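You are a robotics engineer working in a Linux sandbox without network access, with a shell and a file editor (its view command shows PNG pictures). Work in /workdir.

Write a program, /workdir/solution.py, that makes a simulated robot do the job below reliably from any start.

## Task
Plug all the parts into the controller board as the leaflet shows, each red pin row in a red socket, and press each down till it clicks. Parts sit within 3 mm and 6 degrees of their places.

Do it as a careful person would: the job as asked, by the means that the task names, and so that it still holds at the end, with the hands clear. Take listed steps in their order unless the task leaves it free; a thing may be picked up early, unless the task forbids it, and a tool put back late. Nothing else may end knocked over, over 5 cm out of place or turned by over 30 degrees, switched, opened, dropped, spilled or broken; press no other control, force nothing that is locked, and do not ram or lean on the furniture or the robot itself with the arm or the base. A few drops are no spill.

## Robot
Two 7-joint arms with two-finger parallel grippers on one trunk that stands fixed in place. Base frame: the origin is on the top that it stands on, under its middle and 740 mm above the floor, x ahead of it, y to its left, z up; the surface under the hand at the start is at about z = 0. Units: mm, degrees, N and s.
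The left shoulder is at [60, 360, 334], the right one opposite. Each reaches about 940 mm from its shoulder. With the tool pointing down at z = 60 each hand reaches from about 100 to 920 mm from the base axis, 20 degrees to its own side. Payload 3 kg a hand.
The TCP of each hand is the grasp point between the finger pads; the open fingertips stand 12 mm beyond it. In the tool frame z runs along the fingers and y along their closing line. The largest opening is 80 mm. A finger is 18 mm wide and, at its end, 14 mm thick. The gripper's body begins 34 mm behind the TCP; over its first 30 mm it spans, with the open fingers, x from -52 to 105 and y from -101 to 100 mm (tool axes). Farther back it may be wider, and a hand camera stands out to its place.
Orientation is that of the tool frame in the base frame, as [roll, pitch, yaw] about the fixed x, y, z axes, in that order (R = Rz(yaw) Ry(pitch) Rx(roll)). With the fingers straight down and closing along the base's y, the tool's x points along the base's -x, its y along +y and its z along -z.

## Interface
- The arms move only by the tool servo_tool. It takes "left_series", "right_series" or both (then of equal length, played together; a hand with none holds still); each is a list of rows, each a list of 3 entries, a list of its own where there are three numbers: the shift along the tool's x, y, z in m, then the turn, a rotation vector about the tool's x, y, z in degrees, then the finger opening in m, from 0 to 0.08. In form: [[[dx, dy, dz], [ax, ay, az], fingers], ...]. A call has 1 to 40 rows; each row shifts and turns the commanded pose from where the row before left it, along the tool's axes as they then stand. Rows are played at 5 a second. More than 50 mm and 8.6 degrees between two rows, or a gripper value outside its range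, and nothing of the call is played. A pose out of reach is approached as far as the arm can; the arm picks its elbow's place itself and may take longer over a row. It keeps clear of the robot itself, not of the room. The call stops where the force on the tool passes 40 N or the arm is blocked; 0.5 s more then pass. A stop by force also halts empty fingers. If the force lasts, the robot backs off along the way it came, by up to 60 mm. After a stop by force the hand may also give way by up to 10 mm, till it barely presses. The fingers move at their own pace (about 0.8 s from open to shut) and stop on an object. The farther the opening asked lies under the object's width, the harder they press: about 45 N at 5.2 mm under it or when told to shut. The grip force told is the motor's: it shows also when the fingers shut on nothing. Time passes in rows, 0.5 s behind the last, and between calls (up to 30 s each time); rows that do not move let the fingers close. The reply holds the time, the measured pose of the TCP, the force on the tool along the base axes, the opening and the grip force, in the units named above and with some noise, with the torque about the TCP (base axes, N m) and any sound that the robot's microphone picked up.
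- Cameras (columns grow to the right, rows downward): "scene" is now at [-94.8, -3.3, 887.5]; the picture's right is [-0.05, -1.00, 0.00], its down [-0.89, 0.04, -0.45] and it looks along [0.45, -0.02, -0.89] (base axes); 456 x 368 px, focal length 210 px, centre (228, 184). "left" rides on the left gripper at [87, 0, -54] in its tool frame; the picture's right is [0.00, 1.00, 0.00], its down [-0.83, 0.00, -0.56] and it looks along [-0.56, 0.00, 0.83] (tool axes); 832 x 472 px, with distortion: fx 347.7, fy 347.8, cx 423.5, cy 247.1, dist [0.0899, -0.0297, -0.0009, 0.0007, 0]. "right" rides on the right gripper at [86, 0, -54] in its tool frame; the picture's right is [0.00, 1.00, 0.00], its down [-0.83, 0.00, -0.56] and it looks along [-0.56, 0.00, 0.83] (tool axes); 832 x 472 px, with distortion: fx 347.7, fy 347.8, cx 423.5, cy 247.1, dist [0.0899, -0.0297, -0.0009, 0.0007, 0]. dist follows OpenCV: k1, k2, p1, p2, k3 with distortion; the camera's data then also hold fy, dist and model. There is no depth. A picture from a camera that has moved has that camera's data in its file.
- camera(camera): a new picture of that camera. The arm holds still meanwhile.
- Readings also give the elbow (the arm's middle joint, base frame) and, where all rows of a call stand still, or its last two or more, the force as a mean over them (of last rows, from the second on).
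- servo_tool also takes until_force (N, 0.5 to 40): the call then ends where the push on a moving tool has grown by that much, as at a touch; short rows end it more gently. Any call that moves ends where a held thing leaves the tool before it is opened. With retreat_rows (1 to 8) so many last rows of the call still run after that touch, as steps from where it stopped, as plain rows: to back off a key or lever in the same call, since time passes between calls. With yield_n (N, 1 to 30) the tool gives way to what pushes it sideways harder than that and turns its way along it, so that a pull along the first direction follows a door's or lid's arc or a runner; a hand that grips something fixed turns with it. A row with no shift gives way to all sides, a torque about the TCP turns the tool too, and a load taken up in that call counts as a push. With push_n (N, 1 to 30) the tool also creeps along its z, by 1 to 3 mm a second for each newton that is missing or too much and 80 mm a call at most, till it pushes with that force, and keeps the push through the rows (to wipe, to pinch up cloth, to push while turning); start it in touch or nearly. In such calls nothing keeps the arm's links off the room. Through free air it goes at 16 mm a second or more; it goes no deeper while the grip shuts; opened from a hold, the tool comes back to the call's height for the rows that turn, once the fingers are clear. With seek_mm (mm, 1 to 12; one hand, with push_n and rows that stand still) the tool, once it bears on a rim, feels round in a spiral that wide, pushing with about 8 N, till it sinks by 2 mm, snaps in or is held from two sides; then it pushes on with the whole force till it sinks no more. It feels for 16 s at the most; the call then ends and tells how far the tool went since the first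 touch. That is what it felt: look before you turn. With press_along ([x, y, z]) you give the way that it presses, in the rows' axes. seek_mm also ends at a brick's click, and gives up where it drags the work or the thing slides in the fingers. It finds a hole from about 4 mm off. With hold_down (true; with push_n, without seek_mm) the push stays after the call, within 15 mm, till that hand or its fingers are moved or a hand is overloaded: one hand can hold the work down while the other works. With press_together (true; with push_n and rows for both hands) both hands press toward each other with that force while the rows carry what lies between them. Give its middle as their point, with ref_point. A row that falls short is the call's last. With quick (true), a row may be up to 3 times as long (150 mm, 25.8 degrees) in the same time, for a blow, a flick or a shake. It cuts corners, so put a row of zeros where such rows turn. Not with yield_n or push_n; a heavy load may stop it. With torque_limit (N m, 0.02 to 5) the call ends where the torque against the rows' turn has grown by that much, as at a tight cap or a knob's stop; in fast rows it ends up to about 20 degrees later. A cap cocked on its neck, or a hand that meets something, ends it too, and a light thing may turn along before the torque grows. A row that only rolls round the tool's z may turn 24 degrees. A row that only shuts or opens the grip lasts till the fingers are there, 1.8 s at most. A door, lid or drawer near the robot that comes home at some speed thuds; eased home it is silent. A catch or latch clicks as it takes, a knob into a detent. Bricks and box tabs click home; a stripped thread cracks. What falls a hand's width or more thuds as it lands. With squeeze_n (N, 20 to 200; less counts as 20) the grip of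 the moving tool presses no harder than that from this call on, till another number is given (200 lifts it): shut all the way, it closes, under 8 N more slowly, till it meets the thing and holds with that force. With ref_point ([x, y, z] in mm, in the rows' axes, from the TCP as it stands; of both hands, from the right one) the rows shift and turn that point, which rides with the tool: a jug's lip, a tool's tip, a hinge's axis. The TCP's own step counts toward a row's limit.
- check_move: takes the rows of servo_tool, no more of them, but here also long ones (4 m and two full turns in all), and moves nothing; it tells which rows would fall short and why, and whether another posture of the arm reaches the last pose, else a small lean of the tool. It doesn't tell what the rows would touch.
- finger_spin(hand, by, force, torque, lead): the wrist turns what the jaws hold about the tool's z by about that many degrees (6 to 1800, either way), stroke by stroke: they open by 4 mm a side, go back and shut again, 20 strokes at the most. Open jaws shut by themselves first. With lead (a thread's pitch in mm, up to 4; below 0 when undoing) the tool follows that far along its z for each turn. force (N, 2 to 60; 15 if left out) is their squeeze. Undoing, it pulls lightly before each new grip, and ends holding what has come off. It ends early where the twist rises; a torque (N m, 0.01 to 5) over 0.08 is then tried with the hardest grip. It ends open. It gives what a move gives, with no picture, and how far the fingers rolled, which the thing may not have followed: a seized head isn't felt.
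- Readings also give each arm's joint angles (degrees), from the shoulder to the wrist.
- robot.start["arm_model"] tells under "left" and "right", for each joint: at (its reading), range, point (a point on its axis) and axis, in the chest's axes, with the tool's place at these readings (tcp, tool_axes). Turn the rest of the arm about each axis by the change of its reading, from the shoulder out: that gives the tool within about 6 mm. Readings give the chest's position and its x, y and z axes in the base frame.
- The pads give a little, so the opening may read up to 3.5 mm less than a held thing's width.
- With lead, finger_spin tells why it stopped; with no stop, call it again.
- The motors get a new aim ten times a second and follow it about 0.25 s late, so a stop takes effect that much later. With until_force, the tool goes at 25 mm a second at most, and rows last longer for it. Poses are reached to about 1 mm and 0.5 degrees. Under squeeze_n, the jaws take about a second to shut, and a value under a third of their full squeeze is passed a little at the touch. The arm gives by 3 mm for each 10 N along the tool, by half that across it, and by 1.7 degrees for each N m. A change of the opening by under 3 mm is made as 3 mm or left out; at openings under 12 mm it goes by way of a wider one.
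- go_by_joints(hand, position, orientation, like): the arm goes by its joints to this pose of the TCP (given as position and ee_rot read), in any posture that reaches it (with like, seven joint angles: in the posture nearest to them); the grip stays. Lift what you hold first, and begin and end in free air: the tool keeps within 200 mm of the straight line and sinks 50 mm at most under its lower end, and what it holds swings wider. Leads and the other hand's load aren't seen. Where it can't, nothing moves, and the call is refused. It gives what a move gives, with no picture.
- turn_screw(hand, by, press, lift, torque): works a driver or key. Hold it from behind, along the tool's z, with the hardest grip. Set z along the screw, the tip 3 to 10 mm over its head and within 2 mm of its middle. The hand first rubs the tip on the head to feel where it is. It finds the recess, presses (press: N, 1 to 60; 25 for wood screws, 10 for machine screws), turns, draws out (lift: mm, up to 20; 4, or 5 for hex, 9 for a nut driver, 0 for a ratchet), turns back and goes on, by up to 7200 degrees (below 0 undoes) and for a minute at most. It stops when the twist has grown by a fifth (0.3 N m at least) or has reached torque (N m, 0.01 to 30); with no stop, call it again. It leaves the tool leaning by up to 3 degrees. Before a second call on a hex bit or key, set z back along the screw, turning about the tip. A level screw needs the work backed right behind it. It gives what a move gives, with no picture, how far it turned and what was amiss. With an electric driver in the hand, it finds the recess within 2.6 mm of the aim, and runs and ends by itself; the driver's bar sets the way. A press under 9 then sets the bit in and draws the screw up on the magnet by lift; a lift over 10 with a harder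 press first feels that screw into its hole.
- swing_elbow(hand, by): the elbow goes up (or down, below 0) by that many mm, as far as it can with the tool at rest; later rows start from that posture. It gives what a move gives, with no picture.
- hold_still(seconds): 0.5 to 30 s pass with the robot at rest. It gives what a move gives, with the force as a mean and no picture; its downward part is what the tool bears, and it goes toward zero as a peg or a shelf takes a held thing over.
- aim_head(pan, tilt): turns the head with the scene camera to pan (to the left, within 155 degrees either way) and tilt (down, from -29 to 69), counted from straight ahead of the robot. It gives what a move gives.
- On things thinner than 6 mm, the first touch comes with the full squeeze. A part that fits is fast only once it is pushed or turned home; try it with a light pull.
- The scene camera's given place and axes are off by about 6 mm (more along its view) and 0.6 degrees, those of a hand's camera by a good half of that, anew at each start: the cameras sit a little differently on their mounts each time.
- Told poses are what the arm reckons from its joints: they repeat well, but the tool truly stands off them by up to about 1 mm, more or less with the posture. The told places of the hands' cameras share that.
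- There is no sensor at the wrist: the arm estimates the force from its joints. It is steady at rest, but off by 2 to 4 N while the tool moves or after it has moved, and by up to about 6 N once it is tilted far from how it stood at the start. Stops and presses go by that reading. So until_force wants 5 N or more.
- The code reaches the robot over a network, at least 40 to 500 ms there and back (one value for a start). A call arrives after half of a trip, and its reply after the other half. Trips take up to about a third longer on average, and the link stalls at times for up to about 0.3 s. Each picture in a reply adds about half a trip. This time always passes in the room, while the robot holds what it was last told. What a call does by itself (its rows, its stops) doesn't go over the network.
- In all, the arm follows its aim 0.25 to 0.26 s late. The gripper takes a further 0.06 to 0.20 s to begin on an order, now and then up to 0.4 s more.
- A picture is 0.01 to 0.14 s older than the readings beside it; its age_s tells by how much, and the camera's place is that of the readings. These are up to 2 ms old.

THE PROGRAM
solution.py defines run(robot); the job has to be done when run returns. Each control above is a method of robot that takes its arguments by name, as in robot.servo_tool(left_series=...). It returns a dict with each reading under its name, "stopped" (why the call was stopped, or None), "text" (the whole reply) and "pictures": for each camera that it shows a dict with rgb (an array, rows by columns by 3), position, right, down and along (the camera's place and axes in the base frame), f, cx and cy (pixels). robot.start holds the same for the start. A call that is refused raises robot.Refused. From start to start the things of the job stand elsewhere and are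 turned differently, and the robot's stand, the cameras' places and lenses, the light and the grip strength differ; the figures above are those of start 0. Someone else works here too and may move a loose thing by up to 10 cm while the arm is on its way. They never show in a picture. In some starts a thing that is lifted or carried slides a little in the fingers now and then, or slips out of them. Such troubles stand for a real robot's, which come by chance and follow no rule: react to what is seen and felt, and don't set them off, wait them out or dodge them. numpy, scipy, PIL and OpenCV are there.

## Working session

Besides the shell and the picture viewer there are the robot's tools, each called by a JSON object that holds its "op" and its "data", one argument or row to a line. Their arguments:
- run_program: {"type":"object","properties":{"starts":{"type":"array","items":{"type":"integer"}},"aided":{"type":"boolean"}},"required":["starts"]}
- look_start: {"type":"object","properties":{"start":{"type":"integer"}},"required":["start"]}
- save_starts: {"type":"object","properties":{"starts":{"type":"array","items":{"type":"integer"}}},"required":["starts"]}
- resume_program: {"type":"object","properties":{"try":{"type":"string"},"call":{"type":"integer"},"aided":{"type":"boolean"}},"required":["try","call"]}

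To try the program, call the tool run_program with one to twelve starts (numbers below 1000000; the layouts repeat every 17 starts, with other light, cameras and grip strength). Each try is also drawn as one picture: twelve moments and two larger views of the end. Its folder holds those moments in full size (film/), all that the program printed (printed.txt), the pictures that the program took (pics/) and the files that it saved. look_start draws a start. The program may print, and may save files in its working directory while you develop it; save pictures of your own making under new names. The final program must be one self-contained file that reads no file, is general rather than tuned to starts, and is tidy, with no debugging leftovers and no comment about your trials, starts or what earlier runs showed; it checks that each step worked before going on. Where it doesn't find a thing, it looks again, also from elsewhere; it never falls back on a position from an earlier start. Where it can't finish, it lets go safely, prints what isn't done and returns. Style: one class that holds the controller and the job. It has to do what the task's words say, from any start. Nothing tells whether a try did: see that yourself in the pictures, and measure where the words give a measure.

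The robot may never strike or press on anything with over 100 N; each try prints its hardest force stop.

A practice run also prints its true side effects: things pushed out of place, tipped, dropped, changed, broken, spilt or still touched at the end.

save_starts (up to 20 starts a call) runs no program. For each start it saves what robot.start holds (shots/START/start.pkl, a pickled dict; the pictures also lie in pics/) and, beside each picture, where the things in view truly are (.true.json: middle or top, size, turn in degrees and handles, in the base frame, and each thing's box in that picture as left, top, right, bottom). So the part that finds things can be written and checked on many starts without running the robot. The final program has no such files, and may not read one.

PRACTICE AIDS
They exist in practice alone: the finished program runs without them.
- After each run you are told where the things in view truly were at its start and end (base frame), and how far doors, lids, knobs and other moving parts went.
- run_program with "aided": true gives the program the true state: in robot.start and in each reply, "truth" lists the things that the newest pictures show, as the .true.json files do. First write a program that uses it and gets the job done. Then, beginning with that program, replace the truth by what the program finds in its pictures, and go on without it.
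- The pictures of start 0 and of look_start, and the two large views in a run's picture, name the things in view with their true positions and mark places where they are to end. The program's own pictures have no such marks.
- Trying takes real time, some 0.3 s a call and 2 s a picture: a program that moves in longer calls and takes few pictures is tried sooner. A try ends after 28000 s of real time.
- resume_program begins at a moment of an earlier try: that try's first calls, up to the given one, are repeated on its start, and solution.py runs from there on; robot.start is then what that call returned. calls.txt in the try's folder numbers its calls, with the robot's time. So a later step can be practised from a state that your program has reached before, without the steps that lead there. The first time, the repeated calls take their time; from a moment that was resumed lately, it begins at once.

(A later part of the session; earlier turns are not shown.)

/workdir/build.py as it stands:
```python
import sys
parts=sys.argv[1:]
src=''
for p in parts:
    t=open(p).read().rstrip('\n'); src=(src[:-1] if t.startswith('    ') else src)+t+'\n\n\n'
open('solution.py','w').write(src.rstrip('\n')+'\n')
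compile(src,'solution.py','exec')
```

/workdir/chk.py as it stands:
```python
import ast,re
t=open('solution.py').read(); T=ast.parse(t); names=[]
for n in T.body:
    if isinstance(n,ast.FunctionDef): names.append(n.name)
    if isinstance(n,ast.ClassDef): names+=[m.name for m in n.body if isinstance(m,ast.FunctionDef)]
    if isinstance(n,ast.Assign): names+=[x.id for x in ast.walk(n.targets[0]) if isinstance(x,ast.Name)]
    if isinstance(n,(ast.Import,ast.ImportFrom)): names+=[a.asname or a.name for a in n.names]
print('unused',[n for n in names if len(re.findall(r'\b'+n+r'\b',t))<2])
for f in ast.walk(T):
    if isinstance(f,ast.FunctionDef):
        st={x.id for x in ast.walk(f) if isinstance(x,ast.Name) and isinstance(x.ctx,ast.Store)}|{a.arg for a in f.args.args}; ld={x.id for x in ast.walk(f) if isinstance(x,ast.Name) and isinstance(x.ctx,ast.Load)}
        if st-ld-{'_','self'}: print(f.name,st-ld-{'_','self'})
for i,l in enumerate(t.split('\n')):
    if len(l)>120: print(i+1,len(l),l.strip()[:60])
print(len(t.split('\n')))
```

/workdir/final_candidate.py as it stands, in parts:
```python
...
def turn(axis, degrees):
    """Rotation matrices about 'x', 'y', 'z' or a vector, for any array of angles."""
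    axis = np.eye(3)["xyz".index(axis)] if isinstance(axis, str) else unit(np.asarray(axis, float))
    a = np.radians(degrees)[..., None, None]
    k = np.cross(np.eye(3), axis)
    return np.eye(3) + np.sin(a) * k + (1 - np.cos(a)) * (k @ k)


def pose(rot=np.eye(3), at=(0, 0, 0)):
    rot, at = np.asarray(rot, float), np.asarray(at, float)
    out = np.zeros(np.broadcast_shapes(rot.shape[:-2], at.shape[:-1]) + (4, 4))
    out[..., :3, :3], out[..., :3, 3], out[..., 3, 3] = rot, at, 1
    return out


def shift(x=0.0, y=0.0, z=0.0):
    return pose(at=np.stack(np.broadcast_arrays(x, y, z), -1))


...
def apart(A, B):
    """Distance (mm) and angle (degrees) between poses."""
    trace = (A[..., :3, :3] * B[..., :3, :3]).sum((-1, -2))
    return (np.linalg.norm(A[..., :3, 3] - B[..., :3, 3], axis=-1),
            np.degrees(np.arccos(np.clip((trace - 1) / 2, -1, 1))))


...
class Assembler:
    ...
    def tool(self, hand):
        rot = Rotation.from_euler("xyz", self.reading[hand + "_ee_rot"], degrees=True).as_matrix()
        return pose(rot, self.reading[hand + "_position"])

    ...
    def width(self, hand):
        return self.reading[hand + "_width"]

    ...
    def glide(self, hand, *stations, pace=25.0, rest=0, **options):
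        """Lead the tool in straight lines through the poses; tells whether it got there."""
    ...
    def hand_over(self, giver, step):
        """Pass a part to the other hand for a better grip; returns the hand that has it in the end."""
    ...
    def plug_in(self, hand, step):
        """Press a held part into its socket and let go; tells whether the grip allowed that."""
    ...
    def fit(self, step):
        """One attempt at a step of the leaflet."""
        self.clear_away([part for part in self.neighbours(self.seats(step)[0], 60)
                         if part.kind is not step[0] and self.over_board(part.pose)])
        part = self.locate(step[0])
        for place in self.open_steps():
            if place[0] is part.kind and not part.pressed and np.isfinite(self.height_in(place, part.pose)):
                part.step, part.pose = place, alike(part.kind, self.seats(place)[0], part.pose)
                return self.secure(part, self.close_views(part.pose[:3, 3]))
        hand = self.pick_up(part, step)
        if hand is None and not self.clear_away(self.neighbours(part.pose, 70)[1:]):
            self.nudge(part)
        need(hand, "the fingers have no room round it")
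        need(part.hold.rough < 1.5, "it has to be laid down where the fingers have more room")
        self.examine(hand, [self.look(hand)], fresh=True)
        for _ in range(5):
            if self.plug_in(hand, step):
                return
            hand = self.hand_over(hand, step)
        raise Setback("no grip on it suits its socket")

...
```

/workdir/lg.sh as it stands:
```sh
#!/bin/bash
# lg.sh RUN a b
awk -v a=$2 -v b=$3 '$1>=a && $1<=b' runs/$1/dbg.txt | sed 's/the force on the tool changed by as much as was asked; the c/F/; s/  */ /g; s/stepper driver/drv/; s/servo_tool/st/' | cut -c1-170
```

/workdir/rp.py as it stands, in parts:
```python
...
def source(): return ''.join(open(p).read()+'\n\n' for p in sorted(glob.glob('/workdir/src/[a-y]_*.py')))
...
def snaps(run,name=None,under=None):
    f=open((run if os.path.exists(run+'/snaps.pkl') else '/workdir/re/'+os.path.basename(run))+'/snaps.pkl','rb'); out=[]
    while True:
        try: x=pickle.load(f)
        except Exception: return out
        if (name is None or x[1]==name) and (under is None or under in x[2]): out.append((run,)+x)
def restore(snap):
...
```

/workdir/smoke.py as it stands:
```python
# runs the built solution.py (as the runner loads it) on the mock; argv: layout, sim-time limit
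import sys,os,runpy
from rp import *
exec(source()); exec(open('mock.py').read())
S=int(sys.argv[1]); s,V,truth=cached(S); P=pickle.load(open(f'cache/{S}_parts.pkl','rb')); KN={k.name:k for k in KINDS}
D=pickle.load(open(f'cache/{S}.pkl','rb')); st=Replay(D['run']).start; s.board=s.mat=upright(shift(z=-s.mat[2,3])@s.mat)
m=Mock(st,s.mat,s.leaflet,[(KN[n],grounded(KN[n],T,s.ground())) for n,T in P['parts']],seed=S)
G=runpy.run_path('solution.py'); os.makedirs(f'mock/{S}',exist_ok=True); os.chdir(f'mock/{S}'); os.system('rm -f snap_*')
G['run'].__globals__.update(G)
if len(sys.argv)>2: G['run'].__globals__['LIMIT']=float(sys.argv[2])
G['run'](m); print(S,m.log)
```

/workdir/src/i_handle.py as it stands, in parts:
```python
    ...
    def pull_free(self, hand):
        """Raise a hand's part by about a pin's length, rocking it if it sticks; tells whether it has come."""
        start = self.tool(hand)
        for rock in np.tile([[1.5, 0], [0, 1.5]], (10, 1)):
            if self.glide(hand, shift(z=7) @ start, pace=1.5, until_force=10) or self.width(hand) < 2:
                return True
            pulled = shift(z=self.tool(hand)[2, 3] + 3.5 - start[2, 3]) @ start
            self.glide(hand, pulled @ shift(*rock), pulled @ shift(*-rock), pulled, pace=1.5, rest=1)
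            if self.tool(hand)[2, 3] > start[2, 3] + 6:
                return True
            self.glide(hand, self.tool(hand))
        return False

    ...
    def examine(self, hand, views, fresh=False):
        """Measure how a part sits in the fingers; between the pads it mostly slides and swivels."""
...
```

```bash
cd /workdir; export OMP_NUM_THREADS=1 OPENBLAS_NUM_THREADS=1; cat > t77.py <<'E'
from rp import *
exec(source())
np.set_printoptions(suppress=True,precision=1,linewidth=200)
for run in ['runs/023_start78','runs/023_start80','runs/023_start83','runs/024_start85','runs/024_start88','runs/024_start90']:
    n0=[int(l.split()[0]) for l in open(run+'/dbg.txt') if 'FIT 13' in l][0]
    M=[x for x in snaps(run,'measure','examine') if x[1]>n0]
    X=[x for x in snaps(run,'examine') if x[1]>n0]; out=run[-2:]
    for P in (shift(z=-1.5),shift(z=-3),shift(x=1.5),shift(x=-2.5),pose(turn('y',12))):
        s,a,k=restore(X[0]); hand=a[0]; part=s.held[hand]; g0=part.grip; part.grip=P@g0
        side=[v for m in M if X[0][1]<m[1]<X[1][1] for v in restore(m)[1][1][1:]][:1]; asked=[]
        s.side_view=lambda h:(asked.append(1),side)[1]
        try: s.examine(*a,fresh=False)
        except Setback as e: out+=' SB'
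        out+=f" | {'S' if asked else ' '}{(part.grip-g0)[:3,3]} {apart(part.grip,g0)[1]:.0f}"
    print(out,flush=True)
E
timeout 570 python3 t77.py
```

```text
78 | S[ 0.4  0.1 -1.1] 0 | S[ 1.2  0.5 -0.9] 7 | S[ 0.7  0.1 -0.5] 0 | S[ 1.2  0.5 -0.9] 7 | S[ 2.7  0.  -0.8] 12
80 | S[ 0.3  0.6 -0.1] 4 | S[0.1 0.4 0. ] 4 | S[ 0.6  0.2 -0.4] 0 | S[-1.7  0.1  0.4] 0 | S[ 0.5  0.5 -0.2] 5
83 | S[ 0.8  0.1 -0. ] 6 | S[ 0.8  0.1 -0.1] 6 | S[ 0.8  0.  -0.2] 0 | S[0.5 0.2 0.1] 5 | S[ 1.3  0.  -0.3] 7
85 | S[ 0.3  0.2 -0.1] 5 | S[ 0.3  0.2 -0.1] 5 | S[0.  0.2 0.1] 2 | S[ 0.3  0.3 -0.2] 9 | S[ 1.2  0.1 -0.5] 12
88 | S[-0.1  0.3  0. ] 3 | S[-0.1  0.3  0. ] 3 | S[-0.1  0.3  0. ] 3 | S[-1.7  0.   0.3] 0 | S[ 0.   0.3 -0.1] 5
90 | S[0.2 0.4 0.1] 6 | S[0.2 0.4 0.1] 6 | S[-0.2  0.5  0.3] 3 | S[-1.6  0.   0.3] 0 | S[ 0.9  0.5 -0.1] 13
```

```bash
cd /workdir; export OMP_NUM_THREADS=1 OPENBLAS_NUM_THREADS=1; cat > /tmp/e.py <<'E'
import sys; sys.path.insert(0,'/workdir'); from ed import *
sub('i','''        start = self.tool(hand)
        for rock in np.tile([[1.5, 0], [0, 1.5]], (10, 1)):
            if self.glide(hand, shift(z=7) @ start, pace=1.5, until_force=10) or self.width(hand) < 2:
                return True
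''','''        start, width = self.tool(hand), self.width(hand)
        for rock in np.tile([[1.5, 0], [0, 1.5]], (10, 1)):
            if self.glide(hand, shift(z=7) @ start, pace=1.5, until_force=10) or self.width(hand) < 2:
                return True
            if self.width(hand) < width - 5:
                break
''')
E
python3 /tmp/e.py; ./lg.sh 024_start92 850 1000 | cut -c1-160 | grep -v -e '! st F' -e calibrate | head -40; echo;  ./lg.sh 024_start85 285 400 | cut -c1-160 | grep -v -e '! st F' -e measure | head -40
```

```text
 854 1490.1 press 15 from [0.0, -0.3, 6.5] to [-0.3, -0.1, 4.2] F [0.8, 2.5, 0.6]
 857 1493.0 ! st None heard: snap
 858 1493.8 press 35 click from [-0.3, -0.1, 4.2] to [-0.6, 1.0, -0.7] F [-1.1, 1.0, -1.3]
 858 1493.8 push_in True click from [-0.9, 0.9, 44.5] to [-0.6, 1.0, -0.7] F [-1.1, 1.0, -1.3]
 862 1498.0 measure 1 d [0.2, 0.4, -0.5] 0.8 deg e4.3 sh0.46 m-0.1 sp0.2 seen0.78 lead0
 862 1498.0 stands short terminal plug [view] -> 0.26 (0.4)
 862 1498.0 FIT 11 short terminal plug
 874 1512.3 take_stock [view view] -> None (9.8)
 874 1512.3 forget short terminal plug [354.7, -273.8, 7.7] -> None (10.0)
 874 1512.3 inspect short terminal plug <[351.6, -274.7, 7.7] z[0.96, 0.28, 0.0] y-131> lead0 False (12)
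 882 1534.9 find_kit [view view] -> True (3.4)
 920 1587.3 get_bearings -> [view view view view view view] (20.3)
 920 1587.3 take_stock [view view view view view view] -> None (48.0)
 920 1587.3 start_afresh -> None (68.2)
 927 1624.0 inspect short terminal plug <[354.5, -271.6, 4.0] z[-0.2, -0.68, 0.7] y151> lead0 True (2)
 927 1624.0 choose_grip short terminal plug right [x15/25 a10 tip[0, -1, 10] sk1 c0.9] (2)
 931 1633.9 REFUSED go_by_joints it found no way there; nothing moved
 934 1636.4 REFUSED go_by_joints it found no way there; nothing moved
 937 1643.8 REFUSED go_by_joints it found no way there; nothing moved
 940 1647.5 REFUSED go_by_joints it found no way there; nothing moved
 943 1649.7 REFUSED go_by_joints it found no way there; nothing moved
 945 1651.1 REFUSED go_by_joints it found no way there; nothing moved
 946 1651.1 REFUSED go_by_joints it found no way there; nothing moved
 949 1656.2 REFUSED go_by_joints it found no way there; nothing moved
 950 1656.2 REFUSED go_by_joints it found no way there; nothing moved
 952 1657.7 REFUSED go_by_joints it found no way there; nothing moved
 953 1657.7 REFUSED go_by_joints it found no way there; nothing moved
 955 1658.5 REFUSED go_by_joints it found no way there; nothing moved
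 956 1659.6 travel right [-101.8, 49.7, 54.6, 168.0, -74.8, 11.9, -30.0] -> False (1.1)
 956 1659.6 pick_up SETBACK the arm finds no way to it
 956 1659.6 fit SETBACK the arm finds no way to it
 956 1659.6 FIT 11 short terminal plug
 967 1680.0 inspect short terminal plug <[351.9, -276.3, 5.9] z[0.7, 0.48, 0.53] y152> lead0 True (3)
 967 1680.0 choose_grip short terminal plug right [x15/29 a42 tip[0, 3, 3] sk20 c3.8] (20)
 971 1703.9 measure 1 d [-1.0, 1.8, 0.2] 3.6 deg e9.7 sh0.46 m2.2 sp0.2 seen0.99 lead0
 975 1710.6 reach 0.82 dz 0.4
 976 1711.8 grasp right w 14.5 37.8 F [0.7, 2.4, -1.0] short [-0.5, -0.0, 0.1]
 979 1716.2 fit SETBACK it has to be laid down where the fingers have more room
 985 1728.2 put_down right -> None (0.8)
 985 1728.2 FIT 11 short terminal plug

 288 575.4 press 15 from [-0.1, 0.2, 5.3] to [0.3, 0.3, 3.7] F [1.1, 0.8, -0.9]
 291 579.0 ! st None heard: snap
 292 580.0 press 35 click from [0.3, 0.3, 3.7] to [0.2, 0.5, -0.4] F [0.2, 1.3, 1.6]
 292 580.0 push_in True click from [1.9, -0.3, 44.9] to [0.2, 0.5, -0.4] F [0.2, 1.3, 1.6]
 296 584.9 stands drv [view] -> 0.15 (0.4)
 296 584.9 FIT 4 card reader
 302 592.5 inspect card reader <[467.0, -238.3, 10.7] z[0.2, -0.39, 0.9] y115> lead625 True (2)
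 302 592.5 choose_grip card reader right [y24/37 a26 tip[-10, 0, 4] sk4 c2.3] (13)
 310 618.9 reach 0.03 dz 0.0
 311 620.1 grasp right w 22.8 37.1 F [0.2, -1.0, 1.5] short [-0.0, 0.2, 0.8]
 316 626.6 choose_meeting right [y24/36 a120 tip[6, 0, 4] sk0 c1.7] (6)
 323 643.5 hand_over right [card reader -14 5] -> right (9.3)
 323 643.5 choose_meeting right [x26/43 a117 tip[0, -1, -3] sk0 c1.5] (7)
 335 675.6 reach dz 0.0
 336 677.6 grasp left w 25.2 36.8 F [-1.6, 1.1, 2.5] short [-0.2, 0.3, 0.8]
 342 684.1 hand_over right [card reader -14 5] -> left (12.9)
 342 684.1 choose_meeting left [x26/38 a3 tip[0, 9, 2] sk0 c1.3] (2)
 353 710.5 reach dz 0.0
 354 711.9 grasp right w 24.6 37.5 F [3.1, 0.1, -0.2] short [-0.2, -0.1, -0.3]
 360 718.5 hand_over left [card reader -14 5] -> right (7.7)
 360 718.5 choose_meeting right [y24/37 a177 tip[0, 0, 7] sk0 c0.8] (7)
 371 749.6 reach dz 0.0
 372 750.8 grasp left w 22.8 36.7 F [-2.3, 0.4, 2.2] short [-0.0, -0.3, 0.3]
 378 757.5 hand_over right [card reader -14 5] -> left (13.0)
 378 757.5 choose_meeting left [x26/38 a0 tip[0, 1, 1] sk0 c0.8] (2)
 389 782.8 reach dz 0.0
 390 784.2 grasp right w 24.9 36.7 F [2.4, 2.0, 0.3] short [-0.5, -0.0, 0.6]
 396 790.9 hand_over left [card reader -14 5] -> right (8.0)
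 396 790.9 fit SETBACK no grip on it suits its socket
```

```bash
cd /workdir; export OMP_NUM_THREADS=1 OPENBLAS_NUM_THREADS=1; cat > /tmp/e.py <<'E'
import sys; sys.path.insert(0,'/workdir'); from ed import *
sub('j','''        for _ in range(5):
            if self.plug_in(hand, step):
                return
            hand = self.hand_over(hand, step)
''','''        for passes in range(7):
            hand = self.hand_over(hand, step) if passes else hand
            if self.plug_in(hand, step):
                return
''')
E
python3 /tmp/e.py; python3 build.py src/*.py; python3 chk.py; cp solution.py final_candidate.py; cat > smoke2.py <<'E'
# tidy build on the mock, only some steps
exec(open('smoke.py').read().split("if len(sys.argv)>2")[0])
g=G['run'].__globals__; g['STEPS'][:]=g['STEPS']; keep=[g['STEPS'][int(k)] for k in sys.argv[2:]]; f=g['Assembler'].open_steps
g['Assembler'].open_steps=lambda s:[x for x in f(s) if x in keep]
G['run'](m); print(S,m.log)
E
(timeout 550 python3 smoke2.py 21 4 13 > /tmp/s1.txt 2>&1 &); timeout 550 python3 smoke2.py 30 5 8 13 2>&1 | tail -4 | cut -c1-400; sleep 5; tail -4 /tmp/s1.txt | cut -c1-400
```

```text
unused ['run']
2235
All parts are plugged in.
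30 [('snap', 'processor', np.float64(0.0), 0, 94), ('snap', 'blue fuse', np.float64(0.2), 179, 142), ('snap', 'knob', np.float64(0.0), 20, 193)]
All parts are plugged in.
21 [('snap', 'card reader', np.float64(0.0), 0, 91), ('snap', 'knob', np.float64(0.1), 4, 145)]
```

```bash
cd /workdir; cat src/e_grips.py | sed -n 1,60p; sed -n '/^def refine/,/^def search_lying/p' src/d_vision.py | head -70
```

```text
# ---------------------------------------------------------------------------------------------
# Choosing grips. Seven numbers make a grip: which pair of the part's faces, the angle of approach,
# the fingertips' place on the face, the air on each side of it, and two angles of skew.
# ---------------------------------------------------------------------------------------------
HOPELESS = 11.0
GRIP_STEPS = np.array([0, 12, 2.5, 2.5, 1.5, 6, 6])


def faces(kind):
    """The pairs of opposite faces that the fingers can close on, from either side."""
    if kind.faces is None:
        spots, found = np.arange(80)[:, None] * [0.7548777, 0.5698403] % 1 * 2 - 1, []
        core = box(kind.shape.middle * UP, [*2 * kind.hull[:, 4, :2].min(0), kind.shape.size[2]])
        for axis, solid in enumerate([kind.hull[:kind.solid]] * 2 + [np.array([core] * kind.solid)]):
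            half, across = solid[:, 4, axis], np.delete(np.eye(3), axis, 0)
            points = (solid[:, 3:4] + spots @ across * solid[:, 4:]).reshape(-1, 3)
            for k in np.nonzero((half < 35) & [(np.abs(half[:k] - half[k]) > 0.6).all() for k in range(len(half))])[0]:
                areas = 4 * solid[:, 4].prod(1) / half * (np.abs(half - half[k]) < 0.6)
                wider = np.array([placed(shift(z=1000 * (h < half[k] + 0.6)), b[None])[0] for h, b in zip(half, solid)])
                for y in (np.eye(3)[axis], -np.eye(3)[axis]):
                    frame = pose(np.stack([np.cross(y, -across[1]), y, -across[1]], -1), solid[k, 3])
                    found.append((frame, 2 * half[k], np.abs(across @ solid[k, 4]), points,
                                  np.repeat(areas / len(spots), len(spots)), wider, axis == 2 and kind.pins))
        kind.faces = [np.array(column) for column in zip(*found)]
    return kind.faces


def crowding(gaps):
    """What it costs to leave only such gaps (mm)."""
    return 2 * np.logaddexp(0, (1.6 - gaps) / 0.35) + 0.8 * np.exp(-np.maximum(gaps, 0) / 3)


def swept(width, opening):
    """The room that a hand takes as it comes in open and then shuts."""
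    coming = hand_boxes(opening)
    return np.concatenate([coming[..., :6, :, :], placed(shift(z=-17), coming[..., :2, :, :]),
                           hand_boxes(width)[..., :4, :, :], swollen(coming[..., 6:, :, :], 1)], -3)


def grips_of(kind, numbers):
    """Grips (n, 7) as poses of the tool in the part's frame, with a cost for how poorly they hold."""
    frame, width, _, points, areas, wider, on_pins = (column[numbers[:, 0].astype(int)] for column in faces(kind))
    _, lean, across, along, air, skew_x, skew_z = numbers.T
    reach = shift(across, 0, along) @ pose(turn("y", lean)) @ shift(z=-TIP)
    skew = shift(z=TIP) @ pose(turn("x", skew_x) @ turn("z", skew_z)) @ shift(z=-TIP)
    grips = Record(tool=frame @ reach, coming=frame @ reach @ skew,
                   width=width, opening=np.clip(width + 2 * air, 15, 80),
                   rough=2.5 * on_pins + (np.hypot(skew_x, skew_z) / 14) ** 2)
    x, _, z = np.moveaxis(carry(inverse(grips.tool), points), -1, 0)
    slant = (width / 2 * np.sin(np.radians(np.abs(skew_x))))[:, None]
    touch = areas * np.clip((np.minimum(9 - np.abs(x), 8.75 - slant - np.abs(z - 3.25)) - 0.6) / 1.6, 0, 1) + 1e-5
    mean = lambda values: (values * touch).sum(1) / touch.sum(1)
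    grips.touch = np.einsum("np,npk->nk", touch, points) / touch.sum(1, keepdims=True)
    spreads = np.array([mean(z * z) - mean(z) ** 2, mean(x * x) - mean(x) ** 2]) + 0.15
    grips.wobble = 1 / spreads.sum(0)
    upset = np.radians([skew_x, skew_z]) / np.arctan2(np.sqrt(12 * spreads), width)
    grips.boxes = swept(width, grips.opening)
    grips.cost = (8 / touch.sum(1) + 1.5 * grips.wobble + grips.rough / 3 + (air / 16) ** 2 + 2 * (upset ** 2).sum(0)
                  + crowding(box_gaps(placed(grips.tool, grips.boxes[:, 8:10]), wider, 6).min(1))
                  + crowding(box_gaps(placed(grips.coming, np.delete(grips.boxes, np.s_[8:12], 1)),
def refine(kind, patches, T, doubt, lead=0.0, expected=None):
    """Fit a part's edges. The lead is the evidence that its red row is on the side taken, not the other."""
    smears = np.array([1.8, 1.5, 1.2, 0.8, 0.5, 0.3, 0, 0]) * patches[0].scale
    found = judge(kind.shape, patches, align(kind.shape, patches, T, *doubt, smears=smears, expected=expected))
    if len(kind.twins) == 1:
        flipped = judge(kind.shape, patches, found.pose @ HALF_TURNS[1])
        lead += found.score - flipped.score
        found = found if lead >= 0 else flipped
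    found.lead, found.level = abs(lead), doubt is LEVEL
    found.edges, found.share = edge_match(kind.shape, patches, found.pose)
    return found


def credible(found):
    """Whether a fit rests on the part's edges, or on its colours where the picture shows hardly any."""
    return (found.edges > 3.5 and found.share > 0.13) or (found.mean > 1 and found.spill < 0.3 and found.seen > 0.5)


def alike(kind, T, before):
    """Of a part's poses that look the same, the nearest to an earlier one."""
    twins = T @ kind.twins
    return twins[apart(twins, before)[1].argmin()]


def right_way_up(kind, patches, found):
    """A fit, or the same with the pins on another side of the body if that explains more of the edges."""
    if len(kind.twins) == 1:
        return found
    body = shaped(kind.hull[:kind.solid])
    turns = QUARTER_TURNS[np.abs(np.abs(QUARTER_TURNS) @ body.size - body.size).max(1) < 3]
    poses = found.pose @ distinct(kind, about(body, np.eye(4), pose(turns)), 1, 5, 24)
    edges = [edge_match(kind.shape, patches, T)[0] for T in poses]
    return refine(kind, patches, poses[np.argmax(edges)], SNUG) if max(edges) > 1.03 * found.edges + 1.2 else found


def search_level(kind, patches, spot, ground):
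    """The likeliest poses of a part that lies flat near a spot, or is stuck upright into the foam."""
    shape, T = kind.shape, []
    for floor in np.unique(np.round(floor_heights(spot[:2] + grid((-9, 0, 9), (-9, 0, 9)), ground))):
        T += list(shift(z=floor) @ rests(kind)) + [shift(*-shape.middle[:2], floor)] * int(abs(floor - FOAM) < 2)
    step = shape.size.max() / 8 + 1
    moves = grid((-step, 0, step), (-step, 0, step), np.arange(0, 360, 12))
    T = (pose(turn("z", moves[:, 2]), moves * [1, 1, 0] + [*spot[:2], 0])[:, None] @ np.array(T)).reshape(-1, 4, 4)
    T = distinct(kind, T[np.argsort(-rate(shape, patches, T, 1.5))], 9, 20, 30)
    T = climb(shape, patches, T, (step, step, 0), (0, 0, 7), (1.5, 0.7, 0.7, 0.3, 0.3), tries=24)
    return [refine(kind, patches, start, LEVEL) for start in distinct(kind, T, 4, 25, 3 * min(len(kind.twins), 3))]


def search_free(kind, patches, middles):
    """The likeliest poses, however turned, of a part whose middle lies near one of the given points."""
    shape = kind.shape
    T = (pose(TURNS, np.asarray(middles)[:, None]) @ shift(*-shape.middle)).reshape(-1, 4, 4)
    T = distinct(kind, T[np.argsort(-rate(shape, patches, T, 1.5))[:1500]], 6, 28, 24)
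    T = climb(shape, patches, T, 2 + shape.size.max() / 20, 12, (1.5, 1.5, 0.7, 0.7))
    T = climb(shape, patches, about(shape, distinct(kind, T, 4, 20, 5), HALF_TURNS), 1.5, 7, (0.7, 0.7, 0.3, 0.3))
    return [refine(kind, patches, start, FREE) for start in distinct(kind, T, 3, 20, 3)]


def best_resting(kind, found, ground):
    """The best of the found poses, by the pictures and by whether the ground would carry the part so."""
    score, edges = max(one.score for one in found), max(one.edges for one in found)
    for one in found:
        gaps = box_gaps(placed(one.pose, kind.hull), ground)
        in_foam = one.pose[2, 2] > 0.98 and one.pose[2, 3] > FOAM - 2
        sunk = -gaps[:kind.solid if in_foam else None].min()
        amiss = max(0, sunk - 1.2) + max(0, gaps.min() - 1.2)
        one.worth = (0.3 * one.score / max(score, 100) + 0.7 * one.edges / max(edges, 1)
                     - 0.05 * min(amiss, 8) - 0.05 * (not one.level) + 0.05 * in_foam)
    return max(found, key=lambda one: one.worth)
```

```bash
cd /workdir && cmp solution.py final_candidate.py && wc -l solution.py && python3 chk.py; free -m; df -h /workdir | tail -1; ls
```

```text
2234 solution.py
unused ['run']
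2235
               total        used        free      shared  buff/cache   available
Mem:            3984         383        3346          13         507        3601
Swap:              0           0           0
/dev/vda        252G   10G   72G  13% /
base.py
bp.pkl
bp2.pkl
build.py
cache
cal.pkl
chk.py
col.pkl
col.py
col2.py
dev.py
e1.py
e10.py
e11.py
e12.py
e2.py
e3.py
e4.py
e5.py
e6.py
e7.py
e8.py
e9.py
ed.py
fb.log
fb.py
ff.py
final_candidate.py
fit.py
fp.pkl
fp.py
he.pkl
he.py
kin.py
lg.sh
m1.py
m2.py
mkcache.py
mock
mock.py
mont.py
mount14.pkl
old_c.py
old_d.py
pics
pp.pkl
re
redo.py
rp.py
runs
sb.sh
seed.pkl
seed.py
sh.py
shapes0.py
shots
smoke.py
smoke2.py
solution.py
src
src14
src17
src18
src20
src21
src23
src24
st1.py
st2.py
start0
t1.py
t10.py
t11.pkl
t11.py
t12.py
t13.py
t14.py
t15.py
t16.py
t17.py
t18.log
t18.py
t19.py
t2.py
t20.py
t21.py
t22.py
t23.py
t24.py
t25.py
t26.py
t27.py
t28.py
t29.py
t3.log
t3.pkl
t3.py
t30.py
t31.py
t32.py
t33.py
t34.py
t35.py
t36.py
t37.py
t38.py
t39.py
t4.py
t40.py
t41.py
t42.py
t43.py
t44.py
t45.py
t46.py
t47.py
t48.py
t49.py
t5.py
t50.py
t51.py
t52.py
t53.py
t54.py
t55.py
t56.py
t57.py
t58.py
t59.py
t6.log
t6.out
t6.py
t60.py
t61.py
t62.py
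t63.py
t64.py
t65.py
t66.py
t67.py
t68.py
t69.py
t7.py
t70.py
t71.py
t72.py
t73.py
t74.py
t75.py
t76.py
t77.py
t8.py
t9.py
util.py
v1.py
vm.py
vp.py
vs.py
vz.py
```

{"op": "run_program", "data": {
  "starts": [93,94,95,96,97,98,99,100,101]
}}

```text
start 93: the program ran to its end; ended at 2013 s after 997 calls; force stops 0; side effects: none; picture: runs/025_start93/film.png
truly, at the start (base frame, mm): stepper driver middle [452.0, 7.0, 17.0], turned 43.0 degrees; display module middle [207.0, 160.0, 16.0], turned 123.0 degrees; heater relay middle [415.0, -200.0, 28.0], turned -90.0 degrees; red fuse middle [449.0, -150.0, 12.0], turned -88.0 degrees; controller leaflet middle [614.0, 3.0, 133.0], turned -91.0 degrees; controller board middle [333.0, -10.0, 27.0], turned -90.0 degrees; controller kit board middle [333.0, -10.0, 10.0], turned -90.0 degrees; yellow duster middle [513.0, -482.0, 23.0], its own corners [[556.0, -460.0, 1.0], [474.0, -383.0, 1.0], [529.0, -432.0, 31.0], [515.0, -568.0, 1.0]], 21% lying open
truly, at the end (base frame, mm): stepper driver middle [377.0, -35.0, 36.0], turned -90.0 degrees; stepper driver middle [377.0, 69.0, 37.0], turned -91.0 degrees; stepper driver middle [377.0, 35.0, 37.0], turned -91.0 degrees; stepper driver middle [377.0, -1.0, 37.0], turned -90.0 degrees; processor module middle [338.0, 58.0, 33.0], turned -90.0 degrees; card reader middle [338.0, 4.0, 33.0], turned -89.0 degrees; display module middle [294.0, 39.0, 36.0], turned -90.0 degrees; heater relay middle [377.0, -87.0, 41.0], turned -91.0 degrees; red fuse middle [338.0, -33.0, 35.0], turned -90.0 degrees; blue fuse middle [338.0, -61.0, 35.0], turned -88.0 degrees; long terminal plug middle [291.0, -59.0, 35.0], turned -90.0 degrees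; short terminal plug middle [291.0, -95.0, 35.0], turned -90.0 degrees; short terminal plug middle [338.0, -94.0, 36.0], turned 89.0 degrees; menu knob middle [291.0, -21.0, 40.0], turned -90.0 degrees
All parts are plugged in.

start 94: the program ran to its end; ended at 1739 s after 975 calls; force stops 0; side effects: none; picture: runs/025_start94/film.png
truly, at the start (base frame, mm): stepper driver middle [388.0, 476.0, 7.0], turned 54.0 degrees; stepper driver middle [439.0, 261.0, 17.0], turned 170.0 degrees; stepper driver middle [353.0, 340.0, 24.0], turned -90.0 degrees; display module middle [247.0, 362.0, 22.0], turned -90.0 degrees; controller leaflet middle [632.0, 134.0, 133.0], turned -89.0 degrees; controller board middle [333.0, 140.0, 27.0], turned -90.0 degrees; controller kit board middle [333.0, 140.0, 10.0], turned -90.0 degrees
truly, at the end (base frame, mm): stepper driver middle [377.0, 115.0, 37.0], turned -90.0 degrees; stepper driver middle [377.0, 220.0, 37.0], turned -90.0 degrees; stepper driver middle [377.0, 185.0, 37.0], turned -91.0 degrees; stepper driver middle [377.0, 150.0, 37.0], turned -90.0 degrees; processor module middle [338.0, 208.0, 34.0], turned -90.0 degrees; card reader middle [338.0, 154.0, 32.0], turned -90.0 degrees; display module middle [294.0, 190.0, 35.0], turned -90.0 degrees; heater relay middle [377.0, 64.0, 41.0], turned -90.0 degrees; red fuse middle [338.0, 118.0, 35.0], turned 91.0 degrees; blue fuse middle [338.0, 90.0, 35.0], turned -90.0 degrees; long terminal plug middle [291.0, 92.0, 35.0], turned 91.0 degrees; short terminal plug middle [291.0, 56.0, 35.0], turned 90.0 degrees; short terminal plug middle [338.0, 56.0, 35.0], turned 90.0 degrees; menu knob middle [291.0, 130.0, 40.0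], turned -90.0 degrees
All parts are plugged in.

start 95: the program ran to its end; ended at 1868 s after 984 calls; force stops 2, the hardest at 40 N; side effects: none; picture: runs/025_start95/film.png
truly, at the start (base frame, mm): stepper driver middle [438.0, 183.0, 7.0], turned -26.0 degrees; processor module middle [253.0, 268.0, 20.0], turned -90.0 degrees; display module middle [197.0, 262.0, 22.0], turned -90.0 degrees; heater relay middle [365.0, -150.0, 28.0], turned -90.0 degrees; controller leaflet middle [577.0, 29.0, 133.0], turned -91.0 degrees; controller board middle [283.0, 40.0, 27.0], turned -90.0 degrees; controller kit board middle [283.0, 40.0, 10.0], turned -90.0 degrees; yellow duster middle [463.0, -432.0, 23.0], its own corners [[506.0, -410.0, 1.0], [424.0, -333.0, 1.0], [479.0, -382.0, 31.0], [465.0, -518.0, 1.0]], 21% lying open
truly, at the end (base frame, mm): stepper driver middle [326.0, 86.0, 37.0], turned -90.0 degrees; stepper driver middle [326.0, 16.0, 37.0], turned -90.0 degrees; stepper driver middle [327.0, 121.0, 37.0], turned -90.0 degrees; stepper driver middle [327.0, 51.0, 37.0], turned -90.0 degrees; processor module middle [288.0, 109.0, 33.0], turned -90.0 degrees; card reader middle [288.0, 55.0, 33.0], turned -90.0 degrees; display module middle [244.0, 91.0, 35.0], turned -90.0 degrees; heater relay middle [326.0, -35.0, 41.0], turned -89.0 degrees; red fuse middle [287.0, 19.0, 35.0], turned -91.0 degrees; blue fuse middle [288.0, -9.0, 35.0], turned -90.0 degrees; long terminal plug middle [240.0, -7.0, 36.0], turned -90.0 degrees; short terminal plug middle [287.0, -43.0, 35.0], turned 90.0 degrees; short terminal plug middle [240.0, -43.0, 36.0], turned 90.0 degrees; menu knob middle [240.0, 31.0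, 40.0], turned -91.0 degrees
All parts are plugged in.

start 96: the program ran to its end; ended at 2388 s after 1155 calls; force stops 0; side effects: none; picture: runs/025_start96/film.png
truly, at the start (base frame, mm): stepper driver middle [449.0, 81.0, 17.0], turned -87.0 degrees; processor module middle [303.0, 168.0, 20.0], turned -90.0 degrees; card reader middle [465.0, -350.0, 11.0], turned 122.0 degrees; display module middle [247.0, 162.0, 22.0], turned -90.0 degrees; heater relay middle [439.0, -198.0, 23.0], turned -13.0 degrees; blue fuse middle [489.0, -200.0, 2.0], turned 146.0 degrees; controller leaflet middle [620.0, -55.0, 133.0], turned -87.0 degrees; yellow duster middle [513.0, -532.0, 23.0], its own corners [[556.0, -510.0, 1.0], [474.0, -433.0, 1.0], [529.0, -482.0, 31.0], [515.0, -618.0, 1.0]], 21% lying open; controller board middle [333.0, -60.0, 27.0], turned -90.0 degrees; controller kit board middle [333.0, -60.0, 10.0], turned -90.0 degrees
truly, at the end (base frame, mm): stepper driver middle [377.0, -85.0, 36.0], turned -90.0 degrees; stepper driver middle [377.0, -50.0, 36.0], turned -90.0 degrees; stepper driver middle [377.0, -15.0, 36.0], turned -90.0 degrees; stepper driver middle [377.0, 20.0, 37.0], turned -90.0 degrees; processor module middle [338.0, 8.0, 33.0], turned -90.0 degrees; card reader middle [338.0, -46.0, 32.0], turned -90.0 degrees; display module middle [294.0, -10.0, 34.0], turned -90.0 degrees; heater relay middle [376.0, -137.0, 41.0], turned -91.0 degrees; red fuse middle [338.0, -82.0, 35.0], turned -90.0 degrees; blue fuse middle [338.0, -110.0, 35.0], turned -90.0 degrees; long terminal plug middle [290.0, -108.0, 35.0], turned -90.0 degrees; short terminal plug middle [337.0, -144.0, 35.0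], turned 90.0 degrees; short terminal plug middle [290.0, -144.0, 36.0], turned 90.0 degrees; menu knob middle [291.0, -70.0, 40.0], turned -89.0 degrees
All parts are plugged in.

start 97: the program ran to its end; ended at 2403 s after 1256 calls; force stops 0; side effects: none; picture: runs/025_start97/film.png
truly, at the start (base frame, mm): stepper driver middle [453.0, 368.0, 9.0], turned 59.0 degrees; stepper driver middle [468.0, 205.0, 11.0], turned -173.0 degrees; processor module middle [155.0, 282.0, 9.0], turned -105.0 degrees; display module middle [247.0, 262.0, 22.0], turned -90.0 degrees; heater relay middle [415.0, -150.0, 28.0], turned -90.0 degrees; long terminal plug middle [299.0, -153.0, 22.0], turned -90.0 degrees; controller leaflet middle [618.0, 50.0, 133.0], turned -91.0 degrees; controller board middle [333.0, 40.0, 27.0], turned -90.0 degrees; controller kit board middle [333.0, 40.0, 10.0], turned -90.0 degrees
truly, at the end (base frame, mm): stepper driver middle [377.0, 121.0, 38.0], turned -89.0 degrees; stepper driver middle [377.0, 16.0, 37.0], turned -89.0 degrees; stepper driver middle [377.0, 50.0, 37.0], turned -90.0 degrees; stepper driver middle [377.0, 85.0, 37.0], turned -90.0 degrees; processor module middle [338.0, 108.0, 33.0], turned -90.0 degrees; card reader middle [338.0, 54.0, 32.0], turned -90.0 degrees; display module middle [294.0, 90.0, 34.0], turned -90.0 degrees; heater relay middle [377.0, -36.0, 41.0], turned -90.0 degrees; red fuse middle [338.0, 18.0, 35.0], turned -89.0 degrees; blue fuse middle [338.0, -10.0, 35.0], turned 90.0 degrees; long terminal plug middle [291.0, -8.0, 35.0], turned -91.0 degrees; short terminal plug middle [291.0, -44.0, 35.0], turned 91.0 degrees; short terminal plug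 middle [338.0, -44.0, 35.0], turned 92.0 degrees; menu knob middle [291.0, 30.0, 40.0], turned -90.0 degrees
All parts are plugged in.

start 98: the program ran to its end; ended at 1561 s after 844 calls; force stops 0; side effects: none; picture: runs/025_start98/film.png
truly, at the start (base frame, mm): stepper driver middle [476.0, 190.0, 11.0], turned 179.0 degrees; stepper driver middle [419.0, 352.0, 12.0], turned 88.0 degrees; processor module middle [303.0, 268.0, 20.0], turned -90.0 degrees; display module middle [211.0, 213.0, 17.0], turned -56.0 degrees; heater relay middle [415.0, -150.0, 28.0], turned -90.0 degrees; long terminal plug middle [299.0, -153.0, 22.0], turned -90.0 degrees; controller leaflet middle [626.0, 21.0, 133.0], turned -88.0 degrees; yellow duster middle [513.0, -432.0, 23.0], its own corners [[556.0, -410.0, 1.0], [473.0, -333.0, 1.0], [529.0, -382.0, 31.0], [515.0, -518.0, 1.0]], 21% lying open; controller board middle [333.0, 40.0, 27.0], turned -90.0 degrees; controller kit board middle [333.0, 40.0, 10.0], turned -90.0 degrees
truly, at the end (base frame, mm): stepper driver middle [377.0, 84.0, 37.0], turned -91.0 degrees; stepper driver middle [378.0, 119.0, 37.0], turned -91.0 degrees; stepper driver middle [378.0, 49.0, 37.0], turned -90.0 degrees; stepper driver middle [377.0, 14.0, 37.0], turned -90.0 degrees; processor module middle [338.0, 107.0, 33.0], turned -91.0 degrees; card reader middle [339.0, 54.0, 32.0], turned -90.0 degrees; display module middle [294.0, 90.0, 35.0], turned -90.0 degrees; heater relay middle [377.0, -36.0, 41.0], turned -91.0 degrees; red fuse middle [338.0, 18.0, 35.0], turned -89.0 degrees; blue fuse middle [338.0, -11.0, 35.0], turned -90.0 degrees; long terminal plug middle [291.0,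 -9.0, 36.0], turned -90.0 degrees; short terminal plug middle [338.0, -44.0, 35.0], turned 89.0 degrees; short terminal plug middle [291.0, -44.0, 35.0], turned 90.0 degrees; menu knob middle [291.0, 30.0, 40.0], turned -90.0 degrees
All parts are plugged in.

start 99: the program ran to its end; ended at 1717 s after 902 calls; force stops 0; side effects: none; picture: runs/025_start99/film.png
truly, at the start (base frame, mm): processor module middle [303.0, 68.0, 20.0], turned -90.0 degrees; card reader middle [473.0, -473.0, 6.0], turned 97.0 degrees; display module middle [247.0, 62.0, 22.0], turned -90.0 degrees; heater relay middle [451.0, -299.0, 23.0], turned 13.0 degrees; red fuse middle [457.0, -181.0, 12.0], turned 67.0 degrees; yellow duster middle [513.0, -632.0, 23.0], its own corners [[556.0, -610.0, 1.0], [474.0, -533.0, 1.0], [529.0, -582.0, 31.0], [515.0, -718.0, 1.0]], 21% lying open; controller leaflet middle [621.0, -176.0, 133.0], turned -89.0 degrees; controller board middle [333.0, -160.0, 27.0], turned -90.0 degrees; controller kit board middle [333.0, -160.0, 10.0], turned -90.0 degrees
truly, at the end (base frame, mm): stepper driver middle [377.0, -150.0, 38.0], turned -90.0 degrees; stepper driver middle [378.0, -115.0, 37.0], turned -91.0 degrees; stepper driver middle [378.0, -80.0, 37.0], turned -90.0 degrees; stepper driver middle [377.0, -185.0, 37.0], turned -91.0 degrees; processor module middle [339.0, -92.0, 34.0], turned -90.0 degrees; card reader middle [338.0, -146.0, 32.0], turned -91.0 degrees; display module middle [295.0, -109.0, 35.0], turned -91.0 degrees; heater relay middle [376.0, -236.0, 41.0], turned -91.0 degrees; red fuse middle [338.0, -182.0, 35.0], turned -93.0 degrees; blue fuse middle [338.0, -210.0, 35.0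], turned -90.0 degrees; long terminal plug middle [290.0, -207.0, 35.0], turned -91.0 degrees; short terminal plug middle [290.0, -243.0, 35.0], turned 89.0 degrees; short terminal plug middle [337.0, -244.0, 35.0], turned 88.0 degrees; menu knob middle [291.0, -169.0, 40.0], turned -91.0 degrees
All parts are plugged in.

start 100: the program ran to its end; ended at 1733 s after 993 calls; force stops 2, the hardest at 40 N; side effects: none; picture: runs/025_start100/film.png
truly, at the start (base frame, mm): stepper driver middle [450.0, 379.0, 7.0], turned 123.0 degrees; stepper driver middle [368.0, 182.0, 17.0], turned 12.0 degrees; stepper driver middle [345.0, 365.0, 7.0], turned 175.0 degrees; stepper driver middle [437.0, 184.0, 17.0], turned -3.0 degrees; processor module middle [303.0, 268.0, 20.0], turned -90.0 degrees; display module middle [247.0, 262.0, 22.0], turned -90.0 degrees; heater relay middle [481.0, -101.0, 13.0], turned 22.0 degrees; controller leaflet middle [628.0, 22.0, 133.0], turned -89.0 degrees; controller board middle [333.0, 40.0, 27.0], turned -90.0 degrees; controller kit board middle [333.0, 40.0, 10.0], turned -90.0 degrees
truly, at the end (base frame, mm): stepper driver middle [378.0, 16.0, 37.0], turned -90.0 degrees; stepper driver middle [377.0, 51.0, 38.0], turned -90.0 degrees; stepper driver middle [377.0, 86.0, 36.0], turned -90.0 degrees; stepper driver middle [377.0, 121.0, 37.0], turned -90.0 degrees; processor module middle [338.0, 109.0, 33.0], turned -91.0 degrees; card reader middle [338.0, 54.0, 32.0], turned -90.0 degrees; display module middle [294.0, 90.0, 35.0], turned -90.0 degrees; heater relay middle [378.0, -35.0, 41.0], turned -90.0 degrees; red fuse middle [339.0, 19.0, 35.0], turned 89.0 degrees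; blue fuse middle [338.0, -9.0, 35.0], turned 90.0 degrees; long terminal plug middle [292.0, -8.0, 35.0], turned -90.0 degrees; short terminal plug middle [339.0, -43.0, 35.0], turned 91.0 degrees; short terminal plug middle [292.0, -44.0, 35.0], turned 90.0 degrees; menu knob middle [291.0, 30.0, 40.0], turned -91.0 degrees
All parts are plugged in.

start 101: the program ran to its end; ended at 1656 s after 913 calls; force stops 0; side effects: none; picture: runs/025_start101/film.png
truly, at the start (base frame, mm): stepper driver middle [459.0, 198.0, 15.0], turned 1.0 degrees; card reader middle [496.0, -235.0, 6.0], turned -87.0 degrees; display module middle [194.0, 219.0, 13.0], turned -90.0 degrees; heater relay middle [415.0, -150.0, 28.0], turned -90.0 degrees; blue fuse middle [485.0, -172.0, 2.0], turned 77.0 degrees; controller leaflet middle [625.0, 28.0, 133.0], turned -90.0 degrees; controller board middle [333.0, 40.0, 27.0], turned -90.0 degrees; controller kit board middle [333.0, 40.0, 10.0], turned -90.0 degrees
truly, at the end (base frame, mm): stepper driver middle [378.0, 14.0, 37.0], turned -90.0 degrees; stepper driver middle [378.0, 84.0, 37.0], turned -90.0 degrees; stepper driver middle [378.0, 49.0, 37.0], turned -90.0 degrees; stepper driver middle [378.0, 119.0, 37.0], turned -90.0 degrees; processor module middle [339.0, 108.0, 34.0], turned -90.0 degrees; card reader middle [339.0, 53.0, 32.0], turned -90.0 degrees; display module middle [295.0, 89.0, 35.0], turned -90.0 degrees; heater relay middle [378.0, -37.0, 41.0], turned -89.0 degrees; red fuse middle [339.0, 17.0, 35.0], turned 90.0 degrees; blue fuse middle [339.0, -11.0, 35.0], turned -89.0 degrees; long terminal plug middle [292.0, -9.0, 35.0], turned -90.0 degrees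; short terminal plug middle [339.0, -45.0, 35.0], turned -90.0 degrees; short terminal plug middle [292.0, -44.0, 35.0], turned 89.0 degrees; menu knob middle [292.0, 29.0, 40.0], turned -90.0 degrees
All parts are plugged in.
```

```bash
cd /workdir
ls runs/025_start93 | head; head -c 600 runs/025_start93/calls.txt; echo; for s in 93 94 95 96 97 98 99 100 101; do d=runs/025_start$s; echo $s clicks $(grep -ci click $d/calls.txt) thud $(grep -ci thud $d/calls.txt) left $(grep -ci 'left the\|slip' $d/calls.txt) $(cat $d/printed.txt | head -3); done
```

```text
calls.txt
film
film.png
pics
printed.txt
solution.py
1 1.2 s servo_tool
2 2.9 s servo_tool
3 4.8 s go_by_joints
4 5.9 s servo_tool
5 6.3 s camera
6 8.4 s go_by_joints
7 9.6 s servo_tool
8 10.0 s camera
9 16.7 s go_by_joints
10 18.9 s go_by_joints
11 20.0 s servo_tool
12 20.4 s camera
13 26.0 s go_by_joints
14 27.1 s servo_tool
15 27.4 s camera
16 31.3 s go_by_joints
17 32.4 s servo_tool
18 32.8 s camera
19 38.0 s go_by_joints
20 39.1 s servo_tool
21 39.6 s camera
22 42.0 s go_by_joints
23 43.1 s servo_tool
24 43.5 s camera
25 46.2 s go_by_joints
26 48.8 s go_by_joints
27 49.9 s servo_tool
28 50.3 s camera
29 55.8 s go_by_joints
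30 56.9 s servo_t
93 clicks 0 thud 0 left 0 All parts are plugged in.
94 clicks 0 thud 0 left 0 All parts are plugged in.
95 clicks 0 thud 0 left 0 All parts are plugged in.
96 clicks 0 thud 0 left 0 All parts are plugged in.
97 clicks 0 thud 0 left 0 All parts are plugged in.
98 clicks 0 thud 0 left 0 All parts are plugged in.
99 clicks 0 thud 0 left 0 All parts are plugged in.
100 clicks 0 thud 0 left 0 All parts are plugged in.
101 clicks 0 thud 0 left 0 All parts are plugged in.
```

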